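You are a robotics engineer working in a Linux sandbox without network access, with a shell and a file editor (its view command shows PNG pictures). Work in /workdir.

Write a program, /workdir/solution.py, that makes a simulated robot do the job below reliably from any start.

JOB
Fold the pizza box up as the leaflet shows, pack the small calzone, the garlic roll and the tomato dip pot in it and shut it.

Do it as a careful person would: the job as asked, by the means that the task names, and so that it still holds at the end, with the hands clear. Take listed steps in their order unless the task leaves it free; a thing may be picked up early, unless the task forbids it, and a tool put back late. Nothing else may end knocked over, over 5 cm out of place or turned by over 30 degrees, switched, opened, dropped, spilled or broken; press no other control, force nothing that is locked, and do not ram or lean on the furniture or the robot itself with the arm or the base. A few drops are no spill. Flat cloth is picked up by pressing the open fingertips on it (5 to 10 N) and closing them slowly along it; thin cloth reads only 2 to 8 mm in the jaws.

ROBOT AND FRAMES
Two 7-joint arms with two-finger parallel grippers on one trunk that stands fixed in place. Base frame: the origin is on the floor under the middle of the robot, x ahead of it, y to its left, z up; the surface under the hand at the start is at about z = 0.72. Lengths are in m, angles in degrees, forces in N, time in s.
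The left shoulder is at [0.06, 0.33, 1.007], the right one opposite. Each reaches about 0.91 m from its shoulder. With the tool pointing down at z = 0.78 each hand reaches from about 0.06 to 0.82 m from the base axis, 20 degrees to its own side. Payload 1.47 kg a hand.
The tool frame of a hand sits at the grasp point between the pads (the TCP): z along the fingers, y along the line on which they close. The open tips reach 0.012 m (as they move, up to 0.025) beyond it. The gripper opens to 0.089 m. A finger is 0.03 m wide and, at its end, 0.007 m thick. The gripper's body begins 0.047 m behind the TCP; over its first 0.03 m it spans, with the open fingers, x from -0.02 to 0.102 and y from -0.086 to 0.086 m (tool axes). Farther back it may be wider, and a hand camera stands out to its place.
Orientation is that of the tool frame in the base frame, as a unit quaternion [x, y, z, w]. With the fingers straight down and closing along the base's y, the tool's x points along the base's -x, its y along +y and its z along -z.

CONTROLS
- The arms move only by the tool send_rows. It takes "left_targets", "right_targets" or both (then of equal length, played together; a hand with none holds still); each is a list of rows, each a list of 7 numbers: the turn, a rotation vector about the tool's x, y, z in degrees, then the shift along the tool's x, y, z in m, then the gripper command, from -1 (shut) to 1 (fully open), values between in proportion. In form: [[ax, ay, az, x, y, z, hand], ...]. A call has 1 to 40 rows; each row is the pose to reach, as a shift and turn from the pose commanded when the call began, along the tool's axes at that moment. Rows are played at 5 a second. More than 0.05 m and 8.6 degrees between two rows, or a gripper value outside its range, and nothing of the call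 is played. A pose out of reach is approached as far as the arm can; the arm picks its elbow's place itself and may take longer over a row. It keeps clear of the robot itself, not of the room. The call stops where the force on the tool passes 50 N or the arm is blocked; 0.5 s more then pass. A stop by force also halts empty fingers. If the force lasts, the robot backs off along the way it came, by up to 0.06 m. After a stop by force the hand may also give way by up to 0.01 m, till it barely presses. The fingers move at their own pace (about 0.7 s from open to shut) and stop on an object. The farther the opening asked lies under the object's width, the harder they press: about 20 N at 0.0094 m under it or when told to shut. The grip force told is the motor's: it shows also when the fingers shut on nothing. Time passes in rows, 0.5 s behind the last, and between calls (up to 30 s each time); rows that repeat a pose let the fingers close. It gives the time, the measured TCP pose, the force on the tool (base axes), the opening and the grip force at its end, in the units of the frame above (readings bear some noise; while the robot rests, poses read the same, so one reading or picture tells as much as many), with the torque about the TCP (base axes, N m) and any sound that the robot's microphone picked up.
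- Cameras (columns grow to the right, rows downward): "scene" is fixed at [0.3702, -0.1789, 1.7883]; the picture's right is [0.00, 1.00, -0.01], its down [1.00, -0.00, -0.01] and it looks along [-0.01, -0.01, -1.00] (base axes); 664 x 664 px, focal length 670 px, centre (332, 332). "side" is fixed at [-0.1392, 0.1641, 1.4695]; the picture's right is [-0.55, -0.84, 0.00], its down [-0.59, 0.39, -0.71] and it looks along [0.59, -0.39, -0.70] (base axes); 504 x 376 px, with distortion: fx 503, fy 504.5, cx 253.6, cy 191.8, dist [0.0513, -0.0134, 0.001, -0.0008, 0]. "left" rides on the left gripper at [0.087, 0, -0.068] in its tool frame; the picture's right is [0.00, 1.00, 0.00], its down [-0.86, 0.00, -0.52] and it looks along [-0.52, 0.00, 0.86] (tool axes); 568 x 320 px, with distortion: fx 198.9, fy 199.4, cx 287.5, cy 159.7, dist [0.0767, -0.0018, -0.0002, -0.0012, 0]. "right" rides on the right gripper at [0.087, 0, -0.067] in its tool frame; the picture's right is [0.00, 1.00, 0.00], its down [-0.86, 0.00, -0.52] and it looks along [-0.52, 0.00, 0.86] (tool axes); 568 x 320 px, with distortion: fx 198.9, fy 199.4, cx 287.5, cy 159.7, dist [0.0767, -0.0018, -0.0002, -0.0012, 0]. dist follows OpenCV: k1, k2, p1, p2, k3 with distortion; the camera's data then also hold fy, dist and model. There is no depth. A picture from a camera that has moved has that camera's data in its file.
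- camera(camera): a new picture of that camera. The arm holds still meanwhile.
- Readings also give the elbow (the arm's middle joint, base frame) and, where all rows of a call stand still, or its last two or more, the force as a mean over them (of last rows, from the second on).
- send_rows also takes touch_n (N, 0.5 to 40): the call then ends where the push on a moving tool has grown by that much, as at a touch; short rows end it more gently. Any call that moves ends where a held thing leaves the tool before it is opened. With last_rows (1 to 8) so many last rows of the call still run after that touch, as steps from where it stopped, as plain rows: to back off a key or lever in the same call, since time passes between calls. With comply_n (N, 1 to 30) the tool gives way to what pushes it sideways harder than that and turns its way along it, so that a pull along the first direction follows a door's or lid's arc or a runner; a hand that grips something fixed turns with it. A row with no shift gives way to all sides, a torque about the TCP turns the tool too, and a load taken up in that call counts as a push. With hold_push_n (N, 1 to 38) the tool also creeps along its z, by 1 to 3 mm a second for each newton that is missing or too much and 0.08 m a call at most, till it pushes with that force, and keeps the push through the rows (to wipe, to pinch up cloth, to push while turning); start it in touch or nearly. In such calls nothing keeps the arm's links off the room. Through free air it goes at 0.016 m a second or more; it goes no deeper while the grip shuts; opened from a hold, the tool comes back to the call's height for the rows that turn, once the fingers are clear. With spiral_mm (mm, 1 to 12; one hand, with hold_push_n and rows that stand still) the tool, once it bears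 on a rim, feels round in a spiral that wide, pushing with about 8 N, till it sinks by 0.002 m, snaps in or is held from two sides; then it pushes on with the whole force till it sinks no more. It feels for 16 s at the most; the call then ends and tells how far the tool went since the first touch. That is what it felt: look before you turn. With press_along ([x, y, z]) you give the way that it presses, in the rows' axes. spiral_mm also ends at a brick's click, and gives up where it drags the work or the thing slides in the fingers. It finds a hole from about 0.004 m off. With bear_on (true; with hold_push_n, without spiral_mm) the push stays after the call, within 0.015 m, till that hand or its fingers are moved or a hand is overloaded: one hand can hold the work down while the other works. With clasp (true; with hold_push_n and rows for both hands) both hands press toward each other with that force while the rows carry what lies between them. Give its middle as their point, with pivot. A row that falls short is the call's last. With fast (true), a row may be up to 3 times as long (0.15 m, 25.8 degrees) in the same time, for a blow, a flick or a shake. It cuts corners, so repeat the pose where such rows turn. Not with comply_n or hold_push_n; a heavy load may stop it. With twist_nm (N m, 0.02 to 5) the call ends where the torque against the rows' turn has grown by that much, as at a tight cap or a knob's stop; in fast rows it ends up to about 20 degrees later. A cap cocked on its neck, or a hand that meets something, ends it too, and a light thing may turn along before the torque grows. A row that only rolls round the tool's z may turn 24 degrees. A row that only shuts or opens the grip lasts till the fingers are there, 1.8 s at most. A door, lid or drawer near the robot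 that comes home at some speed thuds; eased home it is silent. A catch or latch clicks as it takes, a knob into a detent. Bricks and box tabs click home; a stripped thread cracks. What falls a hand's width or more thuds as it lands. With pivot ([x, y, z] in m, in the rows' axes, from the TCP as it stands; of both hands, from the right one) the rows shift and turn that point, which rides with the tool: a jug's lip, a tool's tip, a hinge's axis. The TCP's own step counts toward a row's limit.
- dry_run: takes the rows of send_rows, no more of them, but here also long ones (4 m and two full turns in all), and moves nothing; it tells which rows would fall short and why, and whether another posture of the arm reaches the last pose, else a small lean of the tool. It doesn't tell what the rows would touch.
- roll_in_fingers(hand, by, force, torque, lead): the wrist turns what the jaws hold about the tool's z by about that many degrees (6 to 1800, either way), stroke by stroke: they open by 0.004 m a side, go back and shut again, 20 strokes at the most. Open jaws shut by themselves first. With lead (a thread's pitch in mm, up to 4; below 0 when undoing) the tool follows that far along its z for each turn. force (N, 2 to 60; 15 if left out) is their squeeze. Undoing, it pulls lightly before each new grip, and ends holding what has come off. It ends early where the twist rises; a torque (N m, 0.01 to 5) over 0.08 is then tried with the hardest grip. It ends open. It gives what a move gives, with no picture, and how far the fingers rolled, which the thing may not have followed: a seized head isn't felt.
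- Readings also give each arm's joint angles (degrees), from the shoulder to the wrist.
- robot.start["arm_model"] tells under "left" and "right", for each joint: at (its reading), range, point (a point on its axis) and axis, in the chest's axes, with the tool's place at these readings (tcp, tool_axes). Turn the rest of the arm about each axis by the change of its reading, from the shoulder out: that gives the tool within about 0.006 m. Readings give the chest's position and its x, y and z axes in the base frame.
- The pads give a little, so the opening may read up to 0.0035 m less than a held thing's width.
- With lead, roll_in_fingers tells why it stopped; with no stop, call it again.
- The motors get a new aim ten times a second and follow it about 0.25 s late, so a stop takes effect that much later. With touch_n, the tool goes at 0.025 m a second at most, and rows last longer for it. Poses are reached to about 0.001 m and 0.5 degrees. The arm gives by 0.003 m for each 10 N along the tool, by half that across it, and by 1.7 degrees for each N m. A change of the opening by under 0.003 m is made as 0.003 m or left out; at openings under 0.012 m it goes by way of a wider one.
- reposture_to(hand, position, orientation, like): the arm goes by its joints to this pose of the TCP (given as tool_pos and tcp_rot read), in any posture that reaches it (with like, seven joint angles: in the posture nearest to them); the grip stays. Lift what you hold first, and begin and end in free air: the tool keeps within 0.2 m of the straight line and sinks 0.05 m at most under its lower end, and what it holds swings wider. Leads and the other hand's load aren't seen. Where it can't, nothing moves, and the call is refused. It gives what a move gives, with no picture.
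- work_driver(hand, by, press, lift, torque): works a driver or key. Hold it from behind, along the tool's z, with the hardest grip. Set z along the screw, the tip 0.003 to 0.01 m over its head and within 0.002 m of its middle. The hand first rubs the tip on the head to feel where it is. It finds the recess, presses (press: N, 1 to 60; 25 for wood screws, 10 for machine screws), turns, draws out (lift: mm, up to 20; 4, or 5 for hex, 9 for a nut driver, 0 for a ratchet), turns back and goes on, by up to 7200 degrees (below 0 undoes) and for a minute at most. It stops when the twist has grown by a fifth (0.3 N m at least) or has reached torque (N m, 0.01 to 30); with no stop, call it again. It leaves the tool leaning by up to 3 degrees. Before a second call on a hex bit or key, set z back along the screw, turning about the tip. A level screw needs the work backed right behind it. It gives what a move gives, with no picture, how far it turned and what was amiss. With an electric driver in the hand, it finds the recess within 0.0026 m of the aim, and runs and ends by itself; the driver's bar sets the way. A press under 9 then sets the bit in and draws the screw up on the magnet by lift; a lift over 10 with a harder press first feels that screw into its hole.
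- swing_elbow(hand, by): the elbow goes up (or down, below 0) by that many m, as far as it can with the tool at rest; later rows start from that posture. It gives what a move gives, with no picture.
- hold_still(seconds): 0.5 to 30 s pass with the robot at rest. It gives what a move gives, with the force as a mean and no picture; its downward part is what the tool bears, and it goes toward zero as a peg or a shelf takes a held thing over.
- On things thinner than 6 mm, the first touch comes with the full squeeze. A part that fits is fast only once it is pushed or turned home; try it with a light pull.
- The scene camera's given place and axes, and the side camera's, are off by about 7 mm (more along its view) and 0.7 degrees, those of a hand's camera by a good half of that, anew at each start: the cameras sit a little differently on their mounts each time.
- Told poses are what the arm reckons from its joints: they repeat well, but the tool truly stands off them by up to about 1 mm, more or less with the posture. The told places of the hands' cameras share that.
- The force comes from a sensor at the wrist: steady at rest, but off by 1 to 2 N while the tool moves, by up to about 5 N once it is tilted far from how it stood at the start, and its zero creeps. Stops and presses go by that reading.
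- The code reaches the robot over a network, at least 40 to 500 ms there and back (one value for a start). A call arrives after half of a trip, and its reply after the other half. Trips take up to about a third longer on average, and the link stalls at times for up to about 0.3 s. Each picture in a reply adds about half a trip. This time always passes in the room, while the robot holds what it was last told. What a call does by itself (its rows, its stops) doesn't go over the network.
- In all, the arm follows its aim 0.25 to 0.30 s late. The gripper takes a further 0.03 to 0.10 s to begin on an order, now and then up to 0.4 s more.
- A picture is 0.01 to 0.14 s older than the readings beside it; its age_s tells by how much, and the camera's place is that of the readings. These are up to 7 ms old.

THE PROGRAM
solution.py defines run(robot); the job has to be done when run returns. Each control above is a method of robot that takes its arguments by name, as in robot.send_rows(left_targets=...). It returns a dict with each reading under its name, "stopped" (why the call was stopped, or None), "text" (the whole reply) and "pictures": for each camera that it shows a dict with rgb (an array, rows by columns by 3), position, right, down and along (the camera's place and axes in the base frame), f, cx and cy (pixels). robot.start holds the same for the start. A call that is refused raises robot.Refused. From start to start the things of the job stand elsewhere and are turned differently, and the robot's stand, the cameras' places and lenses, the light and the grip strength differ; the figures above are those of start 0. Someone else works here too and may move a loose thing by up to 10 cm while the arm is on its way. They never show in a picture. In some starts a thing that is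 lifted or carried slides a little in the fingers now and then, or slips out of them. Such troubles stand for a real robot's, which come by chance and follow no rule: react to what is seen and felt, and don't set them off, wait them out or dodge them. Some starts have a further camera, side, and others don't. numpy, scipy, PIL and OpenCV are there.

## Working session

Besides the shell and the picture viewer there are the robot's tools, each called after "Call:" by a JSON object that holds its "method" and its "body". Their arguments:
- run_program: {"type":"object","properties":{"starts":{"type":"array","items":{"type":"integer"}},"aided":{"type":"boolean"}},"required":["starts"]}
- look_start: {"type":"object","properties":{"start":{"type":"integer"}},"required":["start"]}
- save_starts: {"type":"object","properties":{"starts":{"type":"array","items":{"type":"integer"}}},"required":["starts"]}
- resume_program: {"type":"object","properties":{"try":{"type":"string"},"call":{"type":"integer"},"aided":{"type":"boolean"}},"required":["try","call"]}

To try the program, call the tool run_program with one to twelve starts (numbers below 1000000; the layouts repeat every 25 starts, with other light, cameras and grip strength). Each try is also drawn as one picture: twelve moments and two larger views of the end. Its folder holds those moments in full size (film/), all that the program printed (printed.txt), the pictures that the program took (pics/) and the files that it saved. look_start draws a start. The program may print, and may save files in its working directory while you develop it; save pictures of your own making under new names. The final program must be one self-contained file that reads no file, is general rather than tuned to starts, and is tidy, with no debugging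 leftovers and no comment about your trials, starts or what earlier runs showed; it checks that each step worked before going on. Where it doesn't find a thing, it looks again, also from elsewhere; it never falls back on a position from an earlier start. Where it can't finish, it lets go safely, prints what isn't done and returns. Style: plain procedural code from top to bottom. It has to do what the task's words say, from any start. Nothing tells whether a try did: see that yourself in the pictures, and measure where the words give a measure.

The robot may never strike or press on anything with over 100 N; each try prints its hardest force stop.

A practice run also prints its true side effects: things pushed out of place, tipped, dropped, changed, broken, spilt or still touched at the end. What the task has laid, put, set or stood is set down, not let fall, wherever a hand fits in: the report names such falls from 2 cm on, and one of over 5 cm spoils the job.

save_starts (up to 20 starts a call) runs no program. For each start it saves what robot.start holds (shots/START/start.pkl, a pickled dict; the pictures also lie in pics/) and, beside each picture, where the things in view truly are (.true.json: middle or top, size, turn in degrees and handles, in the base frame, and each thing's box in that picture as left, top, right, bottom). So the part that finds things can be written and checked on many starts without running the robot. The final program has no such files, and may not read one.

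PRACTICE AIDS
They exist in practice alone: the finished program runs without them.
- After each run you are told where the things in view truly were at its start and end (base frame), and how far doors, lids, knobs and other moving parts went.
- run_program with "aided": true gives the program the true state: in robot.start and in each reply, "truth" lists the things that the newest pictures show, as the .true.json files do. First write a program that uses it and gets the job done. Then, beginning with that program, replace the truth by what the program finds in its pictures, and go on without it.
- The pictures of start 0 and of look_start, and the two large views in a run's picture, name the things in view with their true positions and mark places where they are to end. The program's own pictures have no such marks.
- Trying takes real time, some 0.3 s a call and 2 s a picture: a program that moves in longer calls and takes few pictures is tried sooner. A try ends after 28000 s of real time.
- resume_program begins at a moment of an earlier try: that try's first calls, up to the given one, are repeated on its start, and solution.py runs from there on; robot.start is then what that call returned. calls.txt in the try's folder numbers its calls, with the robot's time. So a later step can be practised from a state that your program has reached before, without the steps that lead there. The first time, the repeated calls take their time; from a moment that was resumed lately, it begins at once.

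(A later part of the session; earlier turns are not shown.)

```bash
cd /workdir/dev; cat core.py; echo ------; cat devaid.py
```

```text
import re

import numpy as np
from scipy.spatial.transform import Rotation as Rot

TABLE_Z = 0.72
CARD = 0.003
SHOULDER = {"left": np.array([0.06, 0.33]), "right": np.array([0.06, -0.33])}
SIDE = {"left": 1, "right": -1}
OTHER = {"left": "right", "right": "left"}
FULL_OPEN = 0.0888
HALF_FINGER = 0.015
UP = np.array([0.0, 0.0, 1.0])
S = {}


class Trouble(Exception):
    pass


def turn(axis, degrees):
    return Rot.from_rotvec(np.asarray(axis, float) * degrees, degrees=True)


def flat(degrees):
    a = np.radians(degrees)
    return np.array([np.cos(a), np.sin(a), 0.0])


def heading_of(v):
    return np.degrees(np.arctan2(v[1], v[0]))


def wrap(degrees):
    return (degrees + 180) % 360 - 180


def tip_length(opening):
    return np.sqrt(0.0533 ** 2 - (opening / 2 - 0.0097) ** 2) - 0.0283


def box_turn(box=None):
    return turn(UP, (S["box"] if box is None else box)[2])


def to_base(point, box=None):
    box = S["box"] if box is None else box
    return np.array([box[0], box[1], TABLE_Z]) + box_turn(box).apply(point)


def to_box(point):
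    return box_turn().inv().apply(np.asarray(point) - [S["box"][0], S["box"][1], TABLE_Z])


def hand_turn(heading, lean=0.0, toward=0.0):
    """Fingers down, the camera's side toward heading, the wrist leaning toward `toward`."""
    return turn(flat(toward + 90), lean) * turn(UP, heading) * turn([1, 0, 0], 180)


def tip_pose(point, rot, opening, x=0.0, y=0.0, box=None):
    """The pose that puts the point (x, y) of the fingertips' plane at a point of the box frame."""
    rot = box_turn(box) * rot
    return to_base(point, box) - rot.apply([x, y, tip_length(opening)]), rot, opening


def measured(hand):
    reply = S["reply"]
    return np.array(reply[hand + "_tool_pos"]), Rot.from_quat(reply[hand + "_tcp_rot"])


def force(hand):
    return box_turn().inv().apply(S["reply"][hand + "_ft_force"])


def sync(hand, stopped=False):
    pos, rot = measured(hand)
    _, aim, opening = S[hand]
    S[hand] = pos, rot if stopped or (aim.inv() * rot).magnitude() > 0.012 else aim, opening


def rows_through(hand, poses, step):
    pos, rot, opening = S[hand]
    rows = []
    for pose in poses:
        spin = (rot.inv() * pose[1]).as_rotvec(degrees=True)
        count = int(max(np.linalg.norm(pose[0] - pos) / step, np.linalg.norm(spin) / 8) + 0.999) or 1
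        for share in np.arange(1, count + 1) / count:
            rows.append((pos + (pose[0] - pos) * share, rot * turn(spin, share), pose[2]))
        pos, rot, opening = pose
    return rows


def move(left=None, right=None, step=0.04, **options):
    """Leads the hands through lists of (position, turn, opening); tells whether a touch ended the move."""
    rows = {hand: rows_through(hand, poses, step) for hand, poses in (("left", left), ("right", right)) if poses}
    count = max(len(r) for r in rows.values())
    first = 0
    while first < count:
        targets, last = {}, {}
        for hand, r in rows.items():
            pos, rot, _ = S[hand]
            part = [r[min(i, len(r) - 1)] for i in range(first, min(first + 40, count))]
            targets[hand + "_targets"] = [
                [*(rot.inv() * q).as_rotvec(degrees=True).tolist(), *rot.inv().apply(p - pos).tolist(),
                 float(np.clip(2 * w / FULL_OPEN - 1, -1, 1))] for p, q, w in part]
            last[hand] = part[-1]
        reply = S["reply"] = S["robot"].send_rows(**targets, **options)
        S.update(last)
        dev_after(reply, rows)
        why = reply["stopped"] or ("out of reach" if "out of reach" in reply["text"] else None)
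        if not why:
            first += 40
            continue
        for hand in SIDE:
            if hand in rows or "limit" in why:
                sync(hand, stopped=hand in rows)
        if "left the tool" in why:
            first += max(int(re.search(r"row (\d+)", why).group(1)) - 2, 1)
        elif "touch_n" in options and "limit" not in why and "reach" not in why:
            return True
        else:
            raise Trouble("a move was cut short: " + why)
    return False


def move_one(hand, poses, **options):
    return move(**{hand: poses}, **options)


def shifted(hand, by, opening=None):
    pos, rot, now = S[hand]
    return pos + by, rot, now if opening is None else opening


def rise(hand, height):
    pos = S[hand][0]
    if pos[2] < TABLE_Z + height - 0.005:
        move_one(hand, [shifted(hand, UP * (TABLE_Z + height - pos[2]))], step=0.03)
    sync(hand)


def wrist_roll(hand, pos, rot):
    """The camera's heading, counted from the line that runs from the shoulder to the hand."""
    return wrap(heading_of(rot.apply([1, 0, 0])) - heading_of(pos[:2] - SHOULDER[hand]))


def travel(hand, pose, height=0.16):
    """Up, across and down to a pose, turning the way that the wrist allows."""
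    rise(hand, height)
    pos, rot, _ = S[hand]
    goal = pose[0].copy()
    goal[2] = max(goal[2], TABLE_Z + height)
    h0, h1 = (heading_of(r.apply([1, 0, 0])) for r in (rot, pose[1]))
    rolled = wrist_roll(hand, goal, pose[1]) - wrist_roll(hand, pos, rot)
    spin = rolled + wrap(h1 - h0 - rolled)
    rest = (rot.inv() * turn(UP, -spin) * pose[1]).as_rotvec(degrees=True)
    count = int(max(np.linalg.norm(goal - pos) / 0.045, (abs(spin) + np.linalg.norm(rest)) / 8)) + 1
    way = [(pos + (goal - pos) * s, turn(UP, spin * s) * rot * turn(rest, s), pose[2])
           for s in np.arange(1, count + 1) / count]
    move_one(hand, way + [pose], step=0.046)
    sync(hand)


def reposture(hand, pos, rot):
    bearing = heading_of(pos[:2] - SHOULDER[hand])
    like = [-SIDE[hand] * bearing, -10, 0, 110, 0, 70, SIDE[hand] * wrist_roll(hand, pos, rot)]
    S["reply"] = S["robot"].reposture_to(hand=hand, position=pos.tolist(), orientation=rot.as_quat().tolist(),
                                        like=[float(a) for a in like])
    S[hand] = (*measured(hand), S[hand][2])
------

# ---- development aids
np.set_printoptions(precision=4, suppress=True, linewidth=200)
T = {}; LAST={}
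def dev_after(r, rows=()):
    t = r.get('truth') or []
    S['seen'] = [x['name'] for x in t]
    for x in t: T[x['name']] = x
    for l in r['text'].split('\n'):
        if not l.startswith(('stops so far','time_s','left_','right_','chest','left joints','right joints','truth','taken')) and 'changed by as much' not in l: print('   !', l[:230])
def angles():
    ch=[n for n in sorted(S['seen']) if 'now' in T[n] and abs(T[n]['now']-LAST.get(n,0))>0.9]
    for n in ch: LAST[n]=T[n]['now']
    return ' '.join(f"{n[10:].replace('left ','L').replace('right ','R').replace(' ','')}={T[n]['now']:.0f}" for n in ch)
def rd(tag, h=None):
    s=''
    if h:
        p,R=measured(h); s=f"{(to_box(p+R.apply([0,0,tip_length(S['reply'][h+'_width'])]))*1000).round(0)} F{force(h).round(1)} w{S['reply'][h+'_width']*1000:.1f}"
        s+=f" other F{force(OTHER[h]).round(1)}" if abs(force(OTHER[h])).max()>3 else ''
    e=S['reply']['right_elbow']; s+=f' ELBOW{np.round(e,2)}' if e[1]<-0.47 else ''
    print(tag, s, angles())
def shot(c):
    r=S['robot'].camera(camera=c); dev_after(r); return r['pictures'][c]
def true_box(cams=('scene',)):
    for c in cams+('side','left','right'):
        shot(c)
        if 'pizza box' in S['seen']: break
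    b=T['pizza box']; c=np.array(b['centre'][:2]); yaw=wrap(b['yaw']-180)
    v=[]
    for n,p in (('back wall',(0,-.1065)),('front wall',(0,.1066)),('left side',(.1015,0)),('right side',(-.1015,0))):
        n='pizza box '+n
        if n in S['seen']: v.append(wrap(heading_of(np.array(T[n]['pivot'][:2])-c)-heading_of(p)-yaw))
    S['box']=np.array([*c,yaw+(np.clip(np.mean(v),-.5,.5) if v else 0)])
    print('box',S['box'].round(3),angles())
def begin(robot):
    S['robot']=robot; S['reply']=robot.start; dev_after(robot.start)
    for h in SIDE: S[h]=(*measured(h),robot.start[h+'_width'])
def arm(h):
    r=S['reply']; print(h,'joints',r[h+'_joint angles'],'elbow',r[h+'_elbow'])
def chord(h='right'):
    for c in ('side','scene','left','right'): shot(c); print('    ',c,angles()) if any(abs(T[n].get('now',0)-LAST.get(n,0))>.9 for n in S['seen']) else 0
import pickle
def keep(c, tag=''):
    r=S['robot'].camera(camera=c); dev_after(r); p=dict(r['pictures'][c]); S['n']=S.get('n',0)+1
    p.update(name=c,tag=tag,truth=r.get('truth'),all=dict(T),reply={k:v for k,v in S['reply'].items() if k not in('pictures','text','truth','arm_model')})
    pickle.dump(p,open(f"k{S['n']:03d}_{c}_{tag}.pkl",'wb')); return p
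```

```bash
cd /workdir/dev; cat steps.py; echo ------; cat stages.py; echo -----; cat old_roll_main.py; echo -----; cat tuck_main.py; echo -----; cat main.py
```

```text
def park(hand):
    travel(hand, (np.array([0.36, SIDE[hand] * 0.52, TABLE_Z + 0.30]), hand_turn(0), S[hand][2]), 0.2)


def holder_pose(hand, x, y, z, lean=30):
    """Leaning back toward its own side, the hand rests on the lower corner of its shut fingertips."""
    rot = hand_turn(-90 * SIDE[hand], lean, 90 * SIDE[hand])
    return tip_pose([x, y, z], rot, 0.0, x=-HALF_FINGER)


def press_to(hand, wanted, rest):
    """Leans on what the hand touches until it pushes with the force wanted (box axes)."""
    give = max(0.0013 * np.sum((S[hand][0][:2] - SHOULDER[hand]) ** 2), 0.0003)
    for _ in range(8):
        lack = np.asarray(wanted) + force(hand) - rest
        if np.abs(lack).max() < 2.5:
            break
        by = np.clip(lack * give * [0.7, 0.7, 1], [-0.004, -0.004, -0.008], [0.004, 0.004, 0.008])
        move_one(hand, [shifted(hand, box_turn().apply(by))] * 2)
    print('  lack', _, lack.round(1))


def hold_down(hand, x, y, brace=(0, 0), push=20, **shape):
    travel(hand, holder_pose(hand, x, y, 0.07, **shape))
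    move_one(hand, [holder_pose(hand, x, y, CARD + 0.004, **shape)] * 2, step=0.02)
    S[hand, "rest"], S[hand, "above"] = force(hand), S[hand]
    move_one(hand, [holder_pose(hand, x, y, CARD - 0.001, **shape)], step=0.002)
    press_to(hand, [*brace, -push], S[hand, "rest"])
    rd('held', hand)


def let_go(hand):
    move_one(hand, [S[hand, "above"]], step=0.004)
    rise(hand, 0.12)


def slide_box(goal, spots=(0.13, -0.27)):
    start = S["box"].copy()
    spot = dict(zip(SIDE, spots))
    def over(hand, z, box=None):
        return tip_pose([0, spot[hand], z], hand_turn(0), 0.0, box=box)
    for hand in SIDE:
        travel(hand, over(hand, 0.06))
    move(**{h: [over(h, CARD + 0.002)] for h in SIDE}, step=0.02)
    change = np.asarray(goal) - start
    count = int(max(np.linalg.norm(change[:2]) / 0.01, abs(change[2]) / 2)) + 1
    shares = [0] * 6 + [(i + 1) / count for i in range(count)] + [1] * 2
    move(**{h: [over(h, CARD + 0.002, start + change * s) for s in shares] for h in SIDE}, hold_push_n=10)
    rd('slid', 'left'); rd('slid', 'right')
    move(**{h: [shifted(h, UP * 0.07)] for h in SIDE}, step=0.02)
    for hand in SIDE:
        sync(hand)


def flap_pose(hinge, out, heading, reach, z, lead=0.0, lift=0.0):
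    """Both fingers' narrow faces stand `reach` outside a crease, the second finger's tip at height z.
    The first finger is `lead` nearer to the crease and `lift` higher."""
    opening, half = 0.05, 0.0285
    o, t = flat(out), flat(out + 90)
    rot = turn(UP, -np.degrees(lead / (2 * half))) * turn(o, -np.degrees(lift / (2 * half))) * hand_turn(heading)
    facing = np.sign(o @ flat(heading))
    point = np.array([*hinge, z]) + o * reach + t * half
    return tip_pose(point, rot, opening, x=-facing * HALF_FINGER, y=-facing * half)


def feel_card(hand, hinge, out, heading, reach):
    """Touches the flat card with one fingertip; returns how far off its told height is."""
    def at(z):
        return flap_pose(hinge, out, heading, reach, z, 0.003, -0.001)
    travel(hand, at(0.06))
    move_one(hand, [at(CARD + 0.005)] * 2, step=0.02)
    sync(hand)
    move_one(hand, [at(CARD - 0.001)] * 2, step=0.002)
    table = measured(hand)[0][2] - at(CARD + 0.001)[0][2]
    rd(f'card {table:.4f}', hand)
    move_one(hand, [at(0.008)])
    return table


def catch_edge(hand, hinge, out, heading, length, table):
    """Gets one fingertip lower than the edge of a flat panel; returns how far the push is aimed inside the edge."""
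    def at(reach, z, lead, lift):
        return flap_pose(hinge, out, heading, reach, z, lead, lift)
    z = table + 0.001
    move_one(hand, [at(length + 0.011, 0.008, 0.003, -0.001)] * 2, step=0.02)
    rest = force(hand)
    move_one(hand, [at(length + 0.011, z, 0.003, -0.001)] * 2, step=0.003)
    rd('down', hand)
    reach, push = length + 0.007, 0.0
    while push < 8:
        reach -= np.clip((9.5 - push) * 0.0004, 0.0008, 0.003)
        if reach < length - 0.016:
            raise Trouble("the panel's edge was not felt")
        move_one(hand, [at(reach, z, 0.003, -0.001)] * 2)
        push = (force(hand) - rest) @ flat(out)
    rd(f'edge {reach-length:.4f}', hand)
    z = table + 0.0005
    move_one(hand, [at(reach, z, 0.003, 0.002), at(reach, z, 0.003, 0.004), at(reach - 0.0005, z, 0.003, 0.0055),
                    at(reach - 0.002, z, 0.001, 0.0055), at(reach - 0.004, z, -0.001, 0.0055),
                    at(reach - 0.004, z, -0.004, 0.0055)])
    rd('swap', hand)
    return length - reach + 0.005


def dwell(seconds):
    S["reply"] = S["robot"].hold_still(seconds=seconds)


def fold_flap(hand, hinge, out, heading, length, angle):
    table = feel_card(hand, hinge, out, heading, length - 0.025)
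    preload = catch_edge(hand, hinge, out, heading, length, table)
    def arc(a):
        c, s = np.cos(np.radians(a)), np.sin(np.radians(a))
        level = np.interp(a, [25, 50], [1, 0])
        if a <= 90:
            reach = length * c - np.interp(a, [25, 60], [preload, 0.002])
            z = length * s - np.interp(a, [20, 50, 90], [0.005, 0.005, 0.011])
        else:
            r = length - np.interp(a, [90, 140], [0.011, 0.008])
            reach, z = r * c - 0.002 * s, r * s + 0.002 * c
        return flap_pose(hinge, out, heading, reach, z, -0.004 * level, 0.003 * level)
    pace = 0.0034 / length
    move_one(hand, [arc(a) for a in np.arange(np.degrees(0.01 / length), 56, np.degrees(pace))]); rd('arc', hand)
    move_one(hand, [arc(a) for a in np.linspace(60, angle, int((angle - 60) / 5) + 1)])
    dwell(4); rd('over', hand)
    if angle > 120:
        for _ in range(3):
            high = measured(hand)[0][2] - arc(angle)[0][2] - 0.0035
            if high < 0.001 or np.linalg.norm(force(hand)) > 25:
                break
            move_one(hand, [shifted(hand, -UP * min(high, 0.003))])
            dwell(4); rd('more', hand)
        dwell(2)
    move_one(hand, [arc(a) for a in range(angle - 10, 49, -10)]); rd('back', hand)
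    return arc


def fold_ear(hand, end, side, angle=150):
    """Sweeps the shut fingers round the upright crease of one ear, leading with one corner."""
    hinge = np.array([side * 0.103, end * 0.1032, 0.0])
    rot = hand_turn(0, 22 if end < 0 else 10, 90 * end)
    corners = rot.apply([[x, y, 0] for x in (-HALF_FINGER, HALF_FINGER) for y in (-0.007, 0.007)])
    def at(a, z=0.009):
        c, s = np.cos(np.radians(a)), np.sin(np.radians(a))
        along, out = np.array([-side * s, end * c, 0]), np.array([side * c, end * s, 0])
        weight = np.exp(-(corners @ out) / 0.003)
        lead = weight @ corners / weight.sum()
        place = hinge + along * (0.039 - lead @ along) + out * (0.0015 - (corners @ out).min())
        return tip_pose(place + UP * z, rot, 0.0)
    travel(hand, at(-90, 0.08), 0.1)
    move_one(hand, [at(-90)] + [at(a) for a in range(-75, 31, 15)], step=0.02); rd('ear 30',hand)
    move_one(hand, [at(a) for a in range(40, angle + 1, 10)], step=0.02)
    dwell(6); rd('ear over', hand)
    move_one(hand, [at(a) for a in range(angle - 10, 59, -20)] + [at(60, 0.09)], step=0.02); rd('ear back', hand)


def roll_pose(angle):
    """The shut fingertips bear on the inner wall, which stands `angle` past upright on the raised front wall."""
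    top = np.radians(min(angle * 0.6, 90))
    hinge = np.array([0.1066 - 0.0066 * np.sin(top), 0.0496 + 0.0066 * np.cos(top)])
    c, s = np.cos(np.radians(angle)), np.sin(np.radians(angle))
    twist = np.interp(angle, [105, 150], [0, 90])
    depth = 0.007 * np.cos(np.radians(twist)) + HALF_FINGER * np.sin(np.radians(twist))
    reach, depth = (0.036, -depth) if angle <= 90 else (np.interp(angle, [90, 120, 155], [0.026, 0.036, 0.047]), depth)
    y, z = hinge + reach * np.array([-s, c]) + 0.0015 * np.array([c, s])
    y += np.interp(angle, [30, 60, 120, 160], [0, 0.007, 0.007, 0])
    return tip_pose([0, y - depth, max(z, CARD + 0.0015)], hand_turn(twist), 0.0)


def right_wall(hand, side):
    def at(x, z=0.03):
        return tip_pose([side * x, 0.06, z], hand_turn(90), 0.0)
    travel(hand, at(0.135, 0.09), 0.1)
    move_one(hand, [at(0.135), at(0.118)], step=0.02)
    move_one(hand, [at(0.109)] * 3, step=0.003); rd('righted', hand)
    move_one(hand, [at(0.135), at(0.135, 0.09)], step=0.01); rd('let go', hand)


def drag_tray(goal):
    travel('left',tip_pose([0,0.103,0.08],hand_turn(0),0.04))
    move_one('left',[tip_pose([0,0.103,0.028],hand_turn(0),0.04)],step=0.02)
    move_one('left',[shifted('left',0*UP,0.0)]*4); rd('pinch','left')
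    p=tip_pose([0,0.103,0.028],hand_turn(0),0.04,box=goal)
    move_one('left',[(p[0],p[1],0.0)],step=0.015)
    move_one('left',[shifted('left',0*UP,0.04)]*3)
    rise('left',0.16)


def lid_place(angle, along, outside=0.0, bend=None):
    """A point of the lid (box frame) when the lid has come `angle` round from lying open."""
    bend = max(min(angle * 0.35, 16), angle - 90) if bend is None else bend
    wall, lid = np.radians([angle - bend, angle])
    run, out = np.array([0, -np.cos(lid), np.sin(lid)]), np.array([0, -np.sin(lid), -np.cos(lid)])
    hinge = np.array([0, -0.1065 - 0.048 * np.cos(wall), 0.0015 + 0.048 * np.sin(wall)])
    return hinge + along * run + outside * out


def lid_grip(angle, opening):
    return tip_pose(lid_place(angle, 0.2035 - 0.003, -0.016), hand_turn(0, angle + 12, 90), 0.003)[:2] + (opening,)


def lid_push(y, z, lean):
    """The leading corners of the fingertips, which lean back from the lid."""
    return tip_pose([0, y, z], hand_turn(-90, lean, -90), 0.05, x=-HALF_FINGER)


def lift_lid():
    p=lid_grip(0,0.07)
    travel('right',(p[0]+UP*0.05,p[1],0.07))
    move_one('right',[p],step=0.02)
    move_one('right',[lid_grip(0,0.0)]*4); rd('pinch','right')
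    move_one('right',[lid_grip(b,0.0) for b in np.arange(5,56,5)],step=0.02); rd(55,'right')
    dwell(4)
    move_one('right',[lid_grip(b,0.0) for b in np.arange(50,14,-5)]+[lid_grip(15,0.07)]*3,step=0.02); rd('open','right')
    move_one('right',[shifted('right',S['right'][1].apply([0,0,-0.05]))],step=0.02)


LOW_WAY = [(-0.2135, 0.18, 0), (-0.18, 0.185, 20), (-0.162, 0.15, 36), (-0.14, 0.066, 40), (-0.102, 0.067, 40)]


def raise_back_wall(first):
    def arc(a):
        return lid_push(-0.1065 - 0.253 * np.cos(np.radians(a)), max(0.253 * np.sin(np.radians(a)) - np.interp(a,[15,40],[0.025,0.04]), 0.008), 0)
    p=arc(first); p=(p[0]+box_turn().apply([0,-0.03,0]),p[1],p[2])
    travel('right',(p[0]+UP*0.08,p[1],p[2]))
    move_one('right',[p],step=0.02)
    move_one('right',[arc(a) for a in range(first+6,62,4)],step=0.01); rd('arc','right')
    for w in LOW_WAY:
        move_one('right',[lid_push(*w)]*2,step=0.01); rd(w,'right')
    dwell(5); rd('dwell','right')
------

def sides():
    hold_down('left',0.035,0.01,brace=(-4,0)); true_box()
    reposture('right',np.array([0.26,-0.42,0.95]),hand_turn(170))
    fold_flap('right',(-0.1015,0),180,180,0.048,158)
    travel('right',(np.array([0.30,-0.48,0.95]),hand_turn(100),0.05))
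    let_go('left'); true_box()
    hold_down('left',-0.035,0.01,brace=(4,0))
    travel('right',(np.array([0.58,-0.42,0.95]),hand_turn(0),0.05))
    true_box()
    fold_flap('right',(0.1015,0),0,0,0.048,158)
    rise('right',0.12)

def ears():
    travel('right',(np.array([0.50,-0.48,0.92]),hand_turn(0),0.0),0.12)
    let_go('left'); true_box()
    hold_down('left',0.0,0.05); true_box()
    fold_ear('right',-1,1); fold_ear('right',-1,-1)
    let_go('left')
    travel('left',(np.array([0.45,0.0,0.92]),hand_turn(0),0.0)); true_box()
    hold_down('right',0.0,-0.07,brace=(0,3)); true_box()
    fold_ear('left',1,1); fold_ear('left',1,-1)
    travel('left',(np.array([0.40,0.05,0.92]),hand_turn(90),0.0)); true_box()

def front():
    fold_flap('left',(0,0.1066),90,90,0.1004,95)
    travel('left',(to_base([0,0.22,0.2]),hand_turn(0),0.0)); true_box()

def roll():
    move_one('left',[tip_pose([0,0.2,0.075],hand_turn(0),0)],step=0.02)
    move_one('left',[tip_pose([0,0.14,0.085],hand_turn(0),0),roll_pose(10)],step=0.008); rd(10,'left')
    for a in range(30,181,15):
        move_one('left',[roll_pose(a-7),roll_pose(a)],step=0.004); rd(a,'left')
        if np.linalg.norm(force('left'))>28: break
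    for i in range(10):
        move_one('left',[shifted('left',box_turn().apply([0,0.002,-0.0005]))]*2); rd('push','left')
        if np.linalg.norm(force('left'))>20: break
    dwell(3); rd('hold','right')
    shot('left'); shot('scene');shot('right')
    move_one('left',[roll_pose(b) for b in range(a-10,min(a-20,120),-20)]+[shifted('left',to_base([0,-.04,0.07])-to_base([0,0,0]))],step=0.01); rd('open','left')
    rise('left',0.16); true_box()
-----

def run(robot):
    begin(robot); true_box()
    press_to('right',[0,-5,-36],np.zeros(3)); rd('hold','right')
    move_one('left',[tip_pose([0,0.2,0.075],hand_turn(0),0)],step=0.02)
    move_one('left',[tip_pose([0,0.15,0.075],hand_turn(0),0),tip_pose([0,0.125,0.085],hand_turn(0),0),roll_pose(10)],step=0.008); rd(10,'left')
    move_one('left',[roll_pose(a) for a in range(15,106,6)],step=0.004); rd(105,'left')
    for a in range(120,166,15):
        move_one('left',[roll_pose(a-7),roll_pose(a)],step=0.004); rd(a,'left')
    for i in range(16):
        move_one('left',[shifted('left',box_turn().apply([0,0.003,0.0]))]*2); rd('push','left')
        if np.linalg.norm(force('left'))>36: break
    dwell(3); rd('hold','right'); rd('hold','left')
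    shot('left'); shot('scene');shot('right')
    move_one('left',[roll_pose(160),shifted('left',to_base([0,-.06,0.0])-to_base([0,0,0])),shifted('left',to_base([0,-.06,0.08])-to_base([0,0,0]))],step=0.01); rd('open','left')
    rise('left',0.16); true_box()
-----

def guide(y,z,lean):
    return tip_pose([0,y,z],hand_turn(90,lean,90),0.0,x=-HALF_FINGER)
def straddle(slope, y=-0.108, lean=22):
    dy,dz=0.08*np.cos(np.radians(lean)),0.08*np.sin(np.radians(lean))
    z=0.051+(dy-0.0015)*np.tan(np.radians(slope))-dz
    return tip_pose([0,y,z],hand_turn(0,lean,-90),0.08,y=0.04)
def run(robot):
    begin(robot); true_box()
    move_one('right',[shifted('right',np.array([0,-0.05,0.03]))],step=0.01); chord()
    move_one('left',[shifted('left',np.array([0,0.06,0.03]))],step=0.01)
    travel('left',guide(0.19,0.09,45),0.14); true_box()
    move_one('left',[guide(0.13,0.04,45),guide(0.109,0.04,45)],step=0.01); rd('stop','left')
    travel('right',straddle(58,-0.135),0.2); true_box(); arm('right')
    for s,y in ((50,-.125),(42,-.118),(34,-.114),(26,-.113),(20,-.113),(15,-.113),(15,-.110),(15,-.107)):
        move_one('right',[straddle(s,y)]*2,step=0.005); rd((s,y),'right'); chord()
    true_box()
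    move_one('left',[guide(0.135,0.045,45),guide(0.15,0.054,10)],step=0.01); rd('guide','left'); chord()
    for y in (.125,.115,.105,.098,.093,.090):
        move_one('left',[guide(y,0.054,10)]*2,step=0.003); rd(y,'left'); chord()
    for a in (12,10,8,6):
        move_one('right',[straddle(a,-.107)]*2,step=0.002); rd(a,'right'); rd('','left'); chord()
    move_one('left',[guide(0.11,0.057,10),guide(0.16,0.08,10)],step=0.005); chord(); true_box()
    for a in (4,2,0,-1):
        move_one('right',[straddle(a,-.107)]*2,step=0.002); rd(a,'right'); chord()
    dwell(5); rd('dwell','right')
    move_one('right',[shifted('right',np.array([0,-.01,0.02])),shifted('right',np.array([0,-.02,0.1]))],step=0.005); rd('off','right'); chord()
    dwell(20); chord(); true_box()
-----

def run(robot):
    begin(robot)
    V=lambda x,y: np.array([x,y,1.05])
    reposture('left',V(.36,.30),hand_turn(90)); keep('left')
    reposture('right',V(.50,-.30),hand_turn(0)); keep('right')
    travel('right',(V(.45,-.12),hand_turn(90),FULL_OPEN)); keep('right')
    travel('right',(V(.33,-.28),hand_turn(180),FULL_OPEN)); keep('right'); keep('scene'); keep('side')
    travel('left',(V(.50,.03),hand_turn(0),FULL_OPEN)); keep('left'); arm('left'); arm('right')
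```

```bash
cd /workdir/dev; cat model.py; echo ------; cat vis.py
```

```text
def mirrored(outline):
    return outline + [(-x, y) for x, y in outline[::-1]]


def make_panels():
    """name: (parent, a point of the crease, the heading out from it, outline), all as on the flat blank.
    The box's X runs toward the far side wall and its Y toward the front wall."""
    panels = {
        "base": (None, (0, 0), 0, mirrored([(0.1015, -0.1065), (0.1015, 0.1066)])),
        "front": ("base", (0, 0.1066), 90, mirrored([(0.1, 0.1066), (0.1, 0.1547)])),
        "top": ("front", (0, 0.1547), 90, mirrored([(0.0975, 0.1547), (0.0975, 0.1613)])),
        "inner": ("top", (0, 0.1613), 90, mirrored([(0.0975, 0.1613), (0.096, 0.207)])),
        "back": ("base", (0, -0.1065), -90, mirrored([(0.1, -0.1545), (0.1, -0.1065)])),
        "lid": ("back", (0, -0.1545), -90, mirrored([(0.097, -0.358), (0.097, -0.1545)])),
        "flap": ("lid", (0, -0.358), -90, mirrored([(0.0805, -0.3975), (0.0925, -0.358)]))}
    for name, sign in (("far", 1), ("near", -1)):
        wall, out = name + " wall", 90 - 90 * sign
        for panel, parent, crease, heading, outline in (
                (wall, "base", (0.1015, 0), out,
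                 [(0.1015, -0.1032), (0.1495, -0.1032), (0.1495, 0.1032), (0.1015, 0.1032)]),
                (name + " front ear", wall, (0.125, 0.1032), 90,
                 [(0.1045, 0.1032), (0.147, 0.1032), (0.147, 0.1425), (0.1375, 0.1625), (0.1045, 0.1625)]),
                (name + " back ear", wall, (0.125, -0.1032), -90,
                 [(0.1045, -0.1032), (0.147, -0.1032), (0.147, -0.139), (0.138, -0.159), (0.1045, -0.159)]),
                (name + " tab", "inner", (0, 0.207), 90, [(0.036, 0.207), (0.074, 0.207), (0.073, 0.21), (0.037, 0.21)]),
                (name + " wing", "lid", (0.097, -0.26), out,
                 [(0.097, -0.1595), (0.107, -0.163), (0.1195, -0.175), (0.1295, -0.19), (0.1365, -0.204),
                  (0.1365, -0.335), (0.097, -0.351)])):
            panels[panel] = (parent, (sign * crease[0], crease[1]), heading, [(sign * x, y) for x, y in outline])
    return panels


PANELS = make_panels()
TABLE, BROWN, WHITE = range(3)
TINTS = np.array([[0.25, 0.15], [-0.16, 0.29], [0.01, 0.02]])


def panel_frames(box, folds):
    """For each panel the turn and shift that take its points from the flat blank to the base frame."""
    frames = {"base": (box_turn(box).as_matrix(), np.array([box[0], box[1], TABLE_Z]))}
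    for name, (parent, crease, out, _) in PANELS.items():
        if parent:
            rot, shift = frames[parent]
            fold, pivot = turn(flat(out - 90), folds[name]).as_matrix(), np.array([*crease, CARD / 2])
            frames[name] = rot @ fold, shift + rot @ (pivot - fold @ pivot)
    return frames


def panel_sides(name):
    corners = np.array(PANELS[name][3], float)
    runs = np.roll(corners, -1, axis=0) - corners
    normals = runs[:, ::-1] * [1, -1] / np.linalg.norm(runs, axis=1)[:, None]
    return corners, runs, normals * np.sign(np.sum(normals * (corners - corners.mean(0)), axis=1))[:, None]


def cast(origin, rays, frames):
    """What each ray meets first: its colour, the ray's length there and the panel's number (-1: the table)."""
    colour, which = np.full(len(rays), TABLE), np.full(len(rays), -1)
    depth = np.full(len(rays), np.inf)
    for number, name in enumerate(PANELS):
        rot, shift = frames[name]
        corners, _, normals = panel_sides(name)
        planes = np.vstack([-UP, UP, np.pad(normals, ((0, 0), (0, 1)))])
        gaps = np.r_[0, CARD, np.sum(normals * corners, axis=1)] - planes @ ((origin - shift) @ rot)
        rates = rays @ rot @ planes.T
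        lengths = gaps / np.where(np.abs(rates) < 1e-9, 1e-9, rates)
        entries = np.where(rates < 0, lengths, -np.inf)
        entry = entries.max(1)
        hit = (entry > 0) & (entry < np.where(rates < 0, np.inf, lengths).min(1)) & (entry < depth)
        depth[hit], which[hit] = entry[hit], number
        colour[hit] = np.where(entries[hit].argmax(1) == 0, WHITE, BROWN)
    return colour, depth, which
------


def unit(v):
    return v / np.linalg.norm(v, axis=-1, keepdims=True)


def tint(rgb):
    """Green over red and green over blue, as logarithms: shade changes them little."""
    logs = np.log(rgb + 4)
    return logs[..., 1:2] - logs[..., ::2]


def arm_balls(hand, with_gripper):
    """Balls (middle, radius) that together cover one arm."""
    pos, rot = measured(hand)
    elbow, cuff = np.array(S["reply"][hand + "_elbow"]), pos + rot.apply([0, 0, -0.24])
    wrist = cuff + 0.076 * unit(np.append(SHOULDER[hand] - cuff[:2], 0))
    chain = [np.append(SHOULDER[hand], TABLE_Z), np.append(SHOULDER[hand], 1.007), elbow, wrist]
    balls = [(p, 0.07) for a, b in zip(chain, chain[1:]) for p in np.linspace(a, b, 7)]
    if with_gripper:
        balls += [(pos + rot.apply([0, y, -0.075]), 0.04) for y in (-0.05, 0, 0.05)]
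        balls += [(pos + rot.apply([0, 0, -z]), 0.065) for z in (0.13, 0.18, 0.24)]
    return balls


def make_view(camera, picture):
    left, _, right = np.linalg.svd([picture["right"], picture["down"], picture["along"]])
    rgb = np.asarray(picture["rgb"], np.float32)
    coarse = cv2.blur(rgb, (5, 5))[::4, ::4]
    tints = tint(coarse)
    green = (tints[..., 0] > 0.02) & (tints.sum(-1) > 0.28)
    if green.sum() > 200:
        S["light", camera] = np.median(tints[green], axis=0) - TINTS[TABLE], np.median(coarse[green][:, 1])
    view = {"camera": camera, "axes": left @ right, "origin": np.array(picture["position"], float),
            "dist": picture.get("dist", np.zeros(5)), "middle": np.array([picture["cx"], picture["cy"]]) - 0.5,
            "focal": np.array([picture["f"], picture.get("fy", picture["f"])]),
            "light": S.get(("light", camera), (np.zeros(2), 90.0))}
    shown = np.ones(rgb.shape[:2], np.uint8)
    for centre, radius in [ball for hand in SIDE for ball in arm_balls(hand, hand != camera)]:
        sight = centre - view["origin"]
        if sight @ view["axes"][2] > radius:
            u = unit(np.cross(sight, view["axes"][1]))
            rim = [centre + radius * (x * u + y * unit(np.cross(sight, u))) for x, y, _ in map(flat, range(0, 360, 30))]
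            cv2.fillPoly(shown, [pixels(view, slopes(view, np.array(rim))).astype(np.int32)], 0)
    if camera in SIDE:
        shown[int(0.9 * len(shown)):] = 0
    view["rgb"] = rgb * shown[..., None]
    return view


def camera_pose(view, mount=None):
    """The camera's place and axes, set right by what is known of how it sits on its mount."""
    mount = S["mount"][view["camera"]] if mount is None else mount
    return view["origin"] + mount[:3] @ view["axes"], turn(mount[3:], 1).as_matrix() @ view["axes"]


def slopes(view, points, mount=None):
    """The sight lines to points, as x and y over depth in the camera's axes."""
    origin, axes = camera_pose(view, mount)
    local = (points - origin) @ axes.T
    return local[..., :2] / np.maximum(local[..., 2:], 1e-4)


def pixels(view, slope):
    k1, k2, p1, p2, k3 = view["dist"]
    x, y = np.moveaxis(np.clip(slope, -2, 2), -1, 0)
    r = x * x + y * y
    scale = 1 + k1 * r + k2 * r ** 2 + k3 * r ** 3
    bent = np.stack([x * scale + 2 * p1 * x * y + p2 * (r + 2 * x * x),
                     y * scale + p1 * (r + 2 * y * y) + 2 * p2 * x * y], -1)
    return bent * view["focal"] + view["middle"]


def sample(view, slope):
    """The picture's colours along a grid of sight lines; black where the picture tells nothing."""
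    return cv2.remap(view["rgb"], pixels(view, slope).astype(np.float32), None, cv2.INTER_LINEAR)


def likeness(view, rgb):
    """How much each colour looks like the table, the card's brown inside and its white outside (0 to 1)."""
    shade, brightness = view["light"]
    gaps = np.sum((tint(rgb)[..., None, :] - shade - TINTS) ** 2, axis=-1)
    odds = np.exp(-gaps / 0.02) * (rgb[..., 1:2] > np.array([0.15, 0.3, 0.8]) * brightness)
    odds[..., WHITE] += 1e-9
    whole = odds.sum(-1, keepdims=True) + np.exp(-gaps[..., WHITE:] / 0.02) * (rgb[..., 1:2] <= 0.8 * brightness)
    return odds / (whole + 0.004)


def expected(view, slope, frames):
    origin, axes = camera_pose(view)
    rays = np.concatenate([slope, np.ones_like(slope[..., :1])], -1).reshape(-1, 3) @ axes
    return cast(origin, rays, frames)[0].reshape(slope.shape[:-1])


def edge_samples():
    rows = []
    for number, name in enumerate(PANELS):
        for corner, run in zip(*panel_sides(name)[:2]):
            count = int(np.linalg.norm(run) / 0.006) + 1
            rows += [[number, *(corner + run * (i + 0.5) / count), z, *unit(run), 0]
                     for i in range(count) for z in (0, CARD)]
    rows = np.array(rows)
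    return rows[:, 0].astype(int), rows[:, 1:4], rows[:, 4:]


EDGES = edge_samples()


def edge_points(frames, chosen, ahead=0.0):
    panel, point, run = (part[chosen] for part in EDGES)
    rots, shifts = (np.array([frames[name][i] for name in PANELS])[panel] for i in (0, 1))
    return np.einsum("nij,nj->ni", rots, point + ahead * run) + shifts


def match_edges(view, frames, span):
    """Looks for the box's edges within `span` pixels of where they should be.
    Returns the samples found, their sight lines and normals, and how many could have been found."""
    chosen = np.arange(len(EDGES[0]))
    slope = slopes(view, edge_points(frames, chosen))
    normal = unit((slopes(view, edge_points(frames, chosen, 0.001)) - slope)[:, ::-1] * [1, -1] + 1e-12)
    def across(offsets):
        return slope[chosen, None] + normal[chosen, None] * np.asarray(offsets)[..., None] / view["focal"][0]
    chosen = chosen[sample(view, across([-4, 0, 4])).min((1, 2)) > 0]
    if len(chosen):
        c = expected(view, across([-3.5, -1.5, -0.3, 0.3, 1.5, 3.5]), frames).T
        clear = (c[0] == c[1]) & (c[2] != c[3]) & (c[4] == c[5]) & (c[1] != c[4])
        chosen, before, after = chosen[clear], c[1][clear], c[4][clear]
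    if not len(chosen):
        return chosen, slope[chosen], normal[chosen], 0
    rows, offsets = np.arange(len(chosen)), np.arange(-span - 4, span + 5)
    like = cv2.blur(likeness(view, sample(view, across(offsets))), (4, 1))
    score = np.minimum(like[rows, 2:-6, before], like[rows, 7:-1, after])
    best = (score - 0.15 * np.abs(offsets[4:-4]) / span).argmax(1)
    rgb = sample(view, across(offsets[best + 4][:, None] + np.arange(-4, 5)))
    middle, change = (TINTS[before] + TINTS[after]) / 2 + view["light"][0], TINTS[before] - TINTS[after]
    level = np.sum((tint(rgb) - middle[:, None]) * change[:, None], axis=-1) * rgb.mean(-1)
    high, low = level[:, :2].mean(1, keepdims=True), level[:, -2:].mean(1, keepdims=True)
    fine = np.clip((level[:, 2:-2] - low) / np.maximum(high - low, 1e-6), -0.2, 1.2).sum(1) - 2.5
    found = score[rows, best] > 0.6
    target = across((offsets[best + 4] + fine)[:, None])[:, 0]
    return chosen[found], target[found], normal[chosen][found], len(chosen)


def fit_box(views, loose, spans=(10, 4, 3), calibrate=False):
    """Fits the box's place, the folds in `loose` (name: doubt in degrees) and, if asked, the cameras' mounts
    to the edges in the views. Returns the share of edges that fit and the doubt left in place (m) and turn."""
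    cameras = sorted({view["camera"] for view in views}) if calibrate else []
    prior = np.r_[S["box"], [S["folds"][name] for name in loose], np.zeros(6 * len(cameras))]
    doubt = np.r_[0.05, 0.05, 10, list(loose.values()), ([0.005] * 3 + [0.6] * 3) * len(cameras)]
    def state(change):
        values = prior + change * doubt
        mounts = dict(zip(cameras, values[3 + len(loose):].reshape(-1, 6)))
        return values[:3], {**S["folds"], **dict(zip(loose, values[3:]))}, {**S["mount"], **mounts}
    def misses(change):
        box, folds, mounts = state(change)
        frames = panel_frames(box, folds)
        return np.concatenate([
            np.sum((slopes(view, edge_points(frames, chosen), mounts[view["camera"]]) - target) * normal, axis=1)
            * view["focal"][0] for view, (chosen, target, normal, _) in zip(views, matches)])
    change = np.zeros(len(prior))
    for span in spans:
        matches = [match_edges(view, panel_frames(S["box"], S["folds"]), span) for view in views]
        miss = misses(change)
        rates = np.stack([(misses(change + step) - miss) / 0.001 for step in np.eye(len(change)) * 0.001], 1)
        step = np.zeros(len(change))
        for scale in np.geomspace(span, 0.8, 8):
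            weights = 0.25 / (1 + ((miss + rates @ step) / scale) ** 2) ** 2
            stiffness = (rates.T * weights) @ rates + np.eye(len(change))
            step = -np.linalg.solve(stiffness, (rates.T * weights) @ miss + change)
        change += step
        S["box"], S["folds"], S["mount"] = state(change)
    left = np.sqrt(np.diag(np.linalg.inv(stiffness))) * doubt
    S["doubt"] = dict(zip(loose, left[3:]))
    S['dbg'] = matches, misses(change)
    return np.sum(np.abs(misses(change)) < 1.5) / max(sum(m[3] for m in matches), 1), left[:2].max(), left[2]


def table_grid(xs, ys, z=0.0):
    x, y = np.meshgrid(xs, ys, indexing="ij")
    return np.stack([x, y, np.full_like(x, TABLE_Z + z)], -1)


def search_box(views, reach, yaws):
    """Tries every place within `reach` (x, y) of the last known one and each of the turns; takes the best."""
    cell = 0.005
    xs, ys = (S["box"][i] + cell * np.arange(-int(half / cell), int(half / cell) + 1)
              for i, half in enumerate(np.add(reach, [0.33, 0.44])))
    dx, dy = (int(r / cell) for r in reach)
    grids = [slopes(view, table_grid(xs, ys)) for view in views]
    likes = [likeness(view, sample(view, grid)).astype(np.float32) for view, grid in zip(views, grids)]
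    best = -np.inf, S["box"]
    for yaw in yaws:
        frames, score = panel_frames([*S["box"][:2], yaw], S["folds"]), 0
        for view, grid, like in zip(views, grids, likes):
            colours = expected(view, grid[dx:-dx, dy:-dy], frames)
            near = cv2.dilate((colours != TABLE).astype(np.uint8), np.ones((9, 9), np.uint8))
            pattern = np.array([[1, -1, 0], [-1, 1, -0.5], [-1, -0.5, 0.5]])[colours] * near[..., None]
            score = score + cv2.matchTemplate(like, pattern.astype(np.float32), cv2.TM_CCORR)
        i, j = np.unravel_index(score.argmax(), score.shape)
        if score[i, j] > best[0]:
            best = score[i, j], S["box"] * [1, 1, 0] + [(i - dx) * cell, (j - dy) * cell, yaw]
    S["box"] = best[1]
```

```bash
cd /workdir/dev; cat vt.py; echo -----; cat kv.py; echo ----; cat t2.py; echo ----; cat t3.py; echo ----; cat show.py; ls ../runs | tail -20; nproc; cat ../start0/pics/000_scene.json | head -50; ls ../start0/pics
```

```text
import sys; sys.path.insert(0,'/workdir/dev')
from kv import *
import cv2
from scipy.optimize import least_squares
for f in ('core.py','model.py','vis.py'): exec(open('/workdir/dev/'+f).read())
np.set_printoptions(precision=3,suppress=True,linewidth=200)
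S['mount']={c:np.zeros(6) for c in ('left','right','scene','side')}
TN={'front':'front wall','top':'wall top','inner':'inner wall','back':'back wall','lid':'lid','flap':'lid flap'}
for a,b in (('far','left'),('near','right')):
    TN.update({a+' wall':b+' side',a+' front ear':b+' front ear',a+' back ear':b+' back ear',a+' wing':b+' lid wing'})
PIV={'front':(0,.1066),'back':(0,-.1065),'far wall':(.1015,0),'near wall':(-.1015,0),'top':(0,.1547),'inner':(0,.1613),'lid':(0,-.1545),'flap':(0,-.358)}
def truth_of(k,fresh=False):
    T={t['name']:t for t in k['truth']} if fresh else k['all']
    folds={n:T.get('pizza box '+t,{}).get('now',0) for n,t in TN.items()}; folds.update({'far tab':0,'near tab':0})
    b=T.get('pizza box') or k['all']['pizza box']; box=np.array([*b['centre'][:2],wrap(b['yaw']-180)])
    cur={t['name'] for t in k['truth']}
    use=[n for n in PIV if 'pizza box '+TN[n] in T and (('pizza box '+TN[n]) in cur or max(map(abs,folds.values()))<1)]
    def res(p):
        fr=panel_frames(p,folds); r=[(p[2]-box[2])*.001,*(p[:2]-box[:2])]
        for n in use: r+=list((fr[n][0]@[*PIV[n],.0015]+fr[n][1]-T['pizza box '+TN[n]]['pivot'])[:2])
        return np.array(r)*1000
    return least_squares(res,box,x_scale=[.001,.001,.1]).x,folds
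def view_of(k):
    S['reply']=k['reply']; return make_view(k['name'],k)
def fresh():
    for k in list(S):
        del S[k]
    S['mount']={c:np.zeros(6) for c in ('left','right','scene','side')}; S['folds']={n:0.0 for n in PANELS}
def overlay(views,scale=1):
    matches,miss=S['dbg']; o=[]; i=0; fr=panel_frames(S['box'],S['folds'])
    for v,m in zip(views,matches):
        im=cv2.resize(v['rgb'].astype(np.uint8),None,fx=scale,fy=scale,interpolation=cv2.INTER_CUBIC)
        for p,e in zip(pixels(v,m[1]),miss[i:i+len(m[0])]):
            cv2.circle(im,tuple(((p+.5)*scale).astype(int)),1,(0,255,255) if abs(e)<.7 else (255,255,0) if abs(e)<1.5 else (255,0,0),-1)
        i+=len(m[0]); o.append(im)
    return o
-----
import sys,glob,pickle,cv2,numpy as np
def loadk(run,pat='k*'):
    return [pickle.load(open(f,'rb')) for f in sorted(glob.glob(f'/workdir/runs/{run}/{pat}.pkl')+glob.glob(f'/workdir/runs/{run}/*/{pat}.pkl'))]
def sheet(ims,cols,w=568,h=320,out='/workdir/dev/b.png',labels=None):
    o=[]
    for i,im in enumerate(ims):
        s=min(w/im.shape[1],h/im.shape[0]); im=cv2.resize(im,None,fx=s,fy=s,interpolation=cv2.INTER_CUBIC if s>1 else cv2.INTER_AREA)
        if im.ndim==2: im=np.dstack([im]*3)
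        c=np.zeros((h,w,3),np.uint8); c[:im.shape[0],:im.shape[1]]=im[:h,:w]
        if labels: cv2.putText(c,str(labels[i]),(4,16),0,.5,(255,255,0),2)
        o.append(c)
    while len(o)%cols: o.append(o[0]*0)
    cv2.imwrite(out,np.vstack([np.hstack(o[i:i+cols]) for i in range(0,len(o),cols)])[:,:,::-1])
if __name__=='__main__':
    ks=[k for r in sys.argv[1].split(',') for k in loadk(r,sys.argv[2] if len(sys.argv)>2 else 'k*') if k['name']!='side']
    sheet([k['rgb'] for k in ks],3,labels=[k['name']+' '+k['tag'] for k in ks])
----
exec(open('/workdir/dev/vt.py').read())
res=.0004; X,Y=np.meshgrid(np.arange(.165,-.0,-res),np.arange(.22,-.41,-res),indexing='ij'); acc=0; wt=0
for s in (1,5,10,12,13,18,19,20,21,23):
    ks=[k for k in loadk(f'047_start{s}') if k['name']!='side']; box,folds=truth_of(ks[-1]); fresh()
    vs=[view_of(k) for k in ks]; S['box']=box.copy(); fit_box(vs,{},(12,8,4,3,3),True)
    for v in vs:
      if v['camera']=='scene': continue
      for sg in (1,-1):
        P=to_base(np.c_[sg*X.ravel(),Y.ravel(),X.ravel()*0+.002]).reshape(*X.shape,3); rgb=sample(v,slopes(v,P)); l=likeness(v,rgb)
        o,ax=camera_pose(v); d=np.linalg.norm(P-o,axis=-1); w=(l[...,:2].sum(-1)>.7)/d**6
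        acc=acc+np.nan_to_num(rgb/v['light'][1]*100*w[...,None]); wt=wt+w
im=np.clip(acc/np.maximum(wt,1e-9)[...,None],0,255).astype(np.uint8); im2=im.copy()
for n in PANELS:
    c=np.array(PANELS[n][3]); cv2.polylines(im2,[(np.c_[(.22-c[:,1])/res,(.165-c[:,0])/res]*16).astype(np.int32)],True,(0,0,255),1,cv2.LINE_AA,4)
cv2.imwrite('dev/b.png',np.vstack([im[:230],im2[:230]])[:,:,::-1])
g=tint(im.astype(np.float32))[...,0]<.03
def xedge(y): j=int((.22-y)/res); return round(.165-res*np.argmax(g[:,j]),4)
print([(y,xedge(y)) for y in (.2,.18,.159,.155,.15,.145,.14,.12,0,-.12,-.135,-.14,-.145,-.15,-.155,-.162,-.165,-.17,-.175,-.18,-.185,-.19,-.195,-.2,-.205,-.21,-.25,-.33,-.335,-.34,-.345,-.35,-.355,-.362,-.37,-.38,-.39,-.394)])
def yend(x,y0,d):
    i=int((.165-x)/res); j=int((.22-y0)/res)
    while g[i,j]: j+=d
    return round(.22-j*res,4)
print([(x,yend(x,.12,-1),yend(x,-.12,1)) for x in (.01,.03,.04,.06,.07,.08,.11,.12,.13)])
----
exec(open('/workdir/dev/vt.py').read())
ims=[];labs=[]
for s in (1,5,9,10,12,13,16,18,19,20,21,23):
    ks=[k for k in loadk(f'047_start{s}') if k['name']!='side']; box,folds=truth_of(ks[-1]); fresh()
    vs=[view_of(k) for k in ks]; S['box']=box.copy(); fit_box(vs,{},(12,8,4,3,3),True)
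    G=table_grid(np.arange(1.0,.1,-.005),np.arange(.45,-.9,-.005))
    g=[likeness(v,sample(v,slopes(v,G)))[...,0] for v in vs]
    n=np.sum(np.array(g)>.7,0); im=np.zeros((*n.shape,3),np.uint8); im[...,1]=np.clip(n*60+60*(n>0),0,255)
    im[cast(np.array([.4,0,100.]),G.reshape(-1,3)-[.4,0,100.],panel_frames(S['box'],S['folds']))[0].reshape(n.shape)>0,0]=200
    for x in (.2,.4,.6,.8): im[int((1-x)/.005),:,2]=255
    for y in (-.8,-.6,-.4,-.2,0,.2): im[:,int((.45-y)/.005),2]=255
    ims.append(im); labs.append(s)
sheet(ims,4,w=405,h=270,labels=labs)
----
import sys,cv2,numpy as np,glob
run=sys.argv[1]; fs=sorted(glob.glob(f'/workdir/runs/{run}_*/pics/*.png'))
sel=[f for f in fs if any(k in f.split('/')[-1] for k in sys.argv[2].split(','))]
n=int(sys.argv[3]) if len(sys.argv)>3 else 6
sel=sel[-n:]; cols=int(sys.argv[4]) if len(sys.argv)>4 else 2
ims=[]
for f in sel:
    im=cv2.imread(f); h,w=im.shape[:2]; s=min(640/w,400/h) ; im=cv2.resize(im,None,fx=s,fy=s,interpolation=cv2.INTER_CUBIC)
    c=np.zeros((400,640,3),np.uint8); c[:im.shape[0],:im.shape[1]]=im[:400,:640]; cv2.putText(c,f.split('/')[-1],(5,20),0,.6,(0,255,255),2); ims.append(c)
while len(ims)%cols: ims.append(ims[0]*0)
cv2.imwrite('/workdir/dev/b.png',np.vstack([np.hstack(ims[i:i+cols]) for i in range(0,len(ims),cols)]))
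039_start0
040_start0
041_start0
042_start0
043_start0
044_start0
045_start0
046_start0
047_start1
047_start10
047_start12
047_start13
047_start16
047_start18
047_start19
047_start20
047_start21
047_start23
047_start5
047_start9
2
{"position": [0.3702, -0.1789, 1.7883], "right": [0.0, 0.9999, -0.0117], "down": [1.0, -0.0001, -0.0097], "along": [-0.0097, -0.0117, -0.9999], "f": 669.6, "cx": 332.0, "cy": 332.0, "age_s": 0.038}000_left.json
000_left.png
000_right.json
000_right.png
000_scene.json
000_scene.png
000_side.json
000_side.png
```

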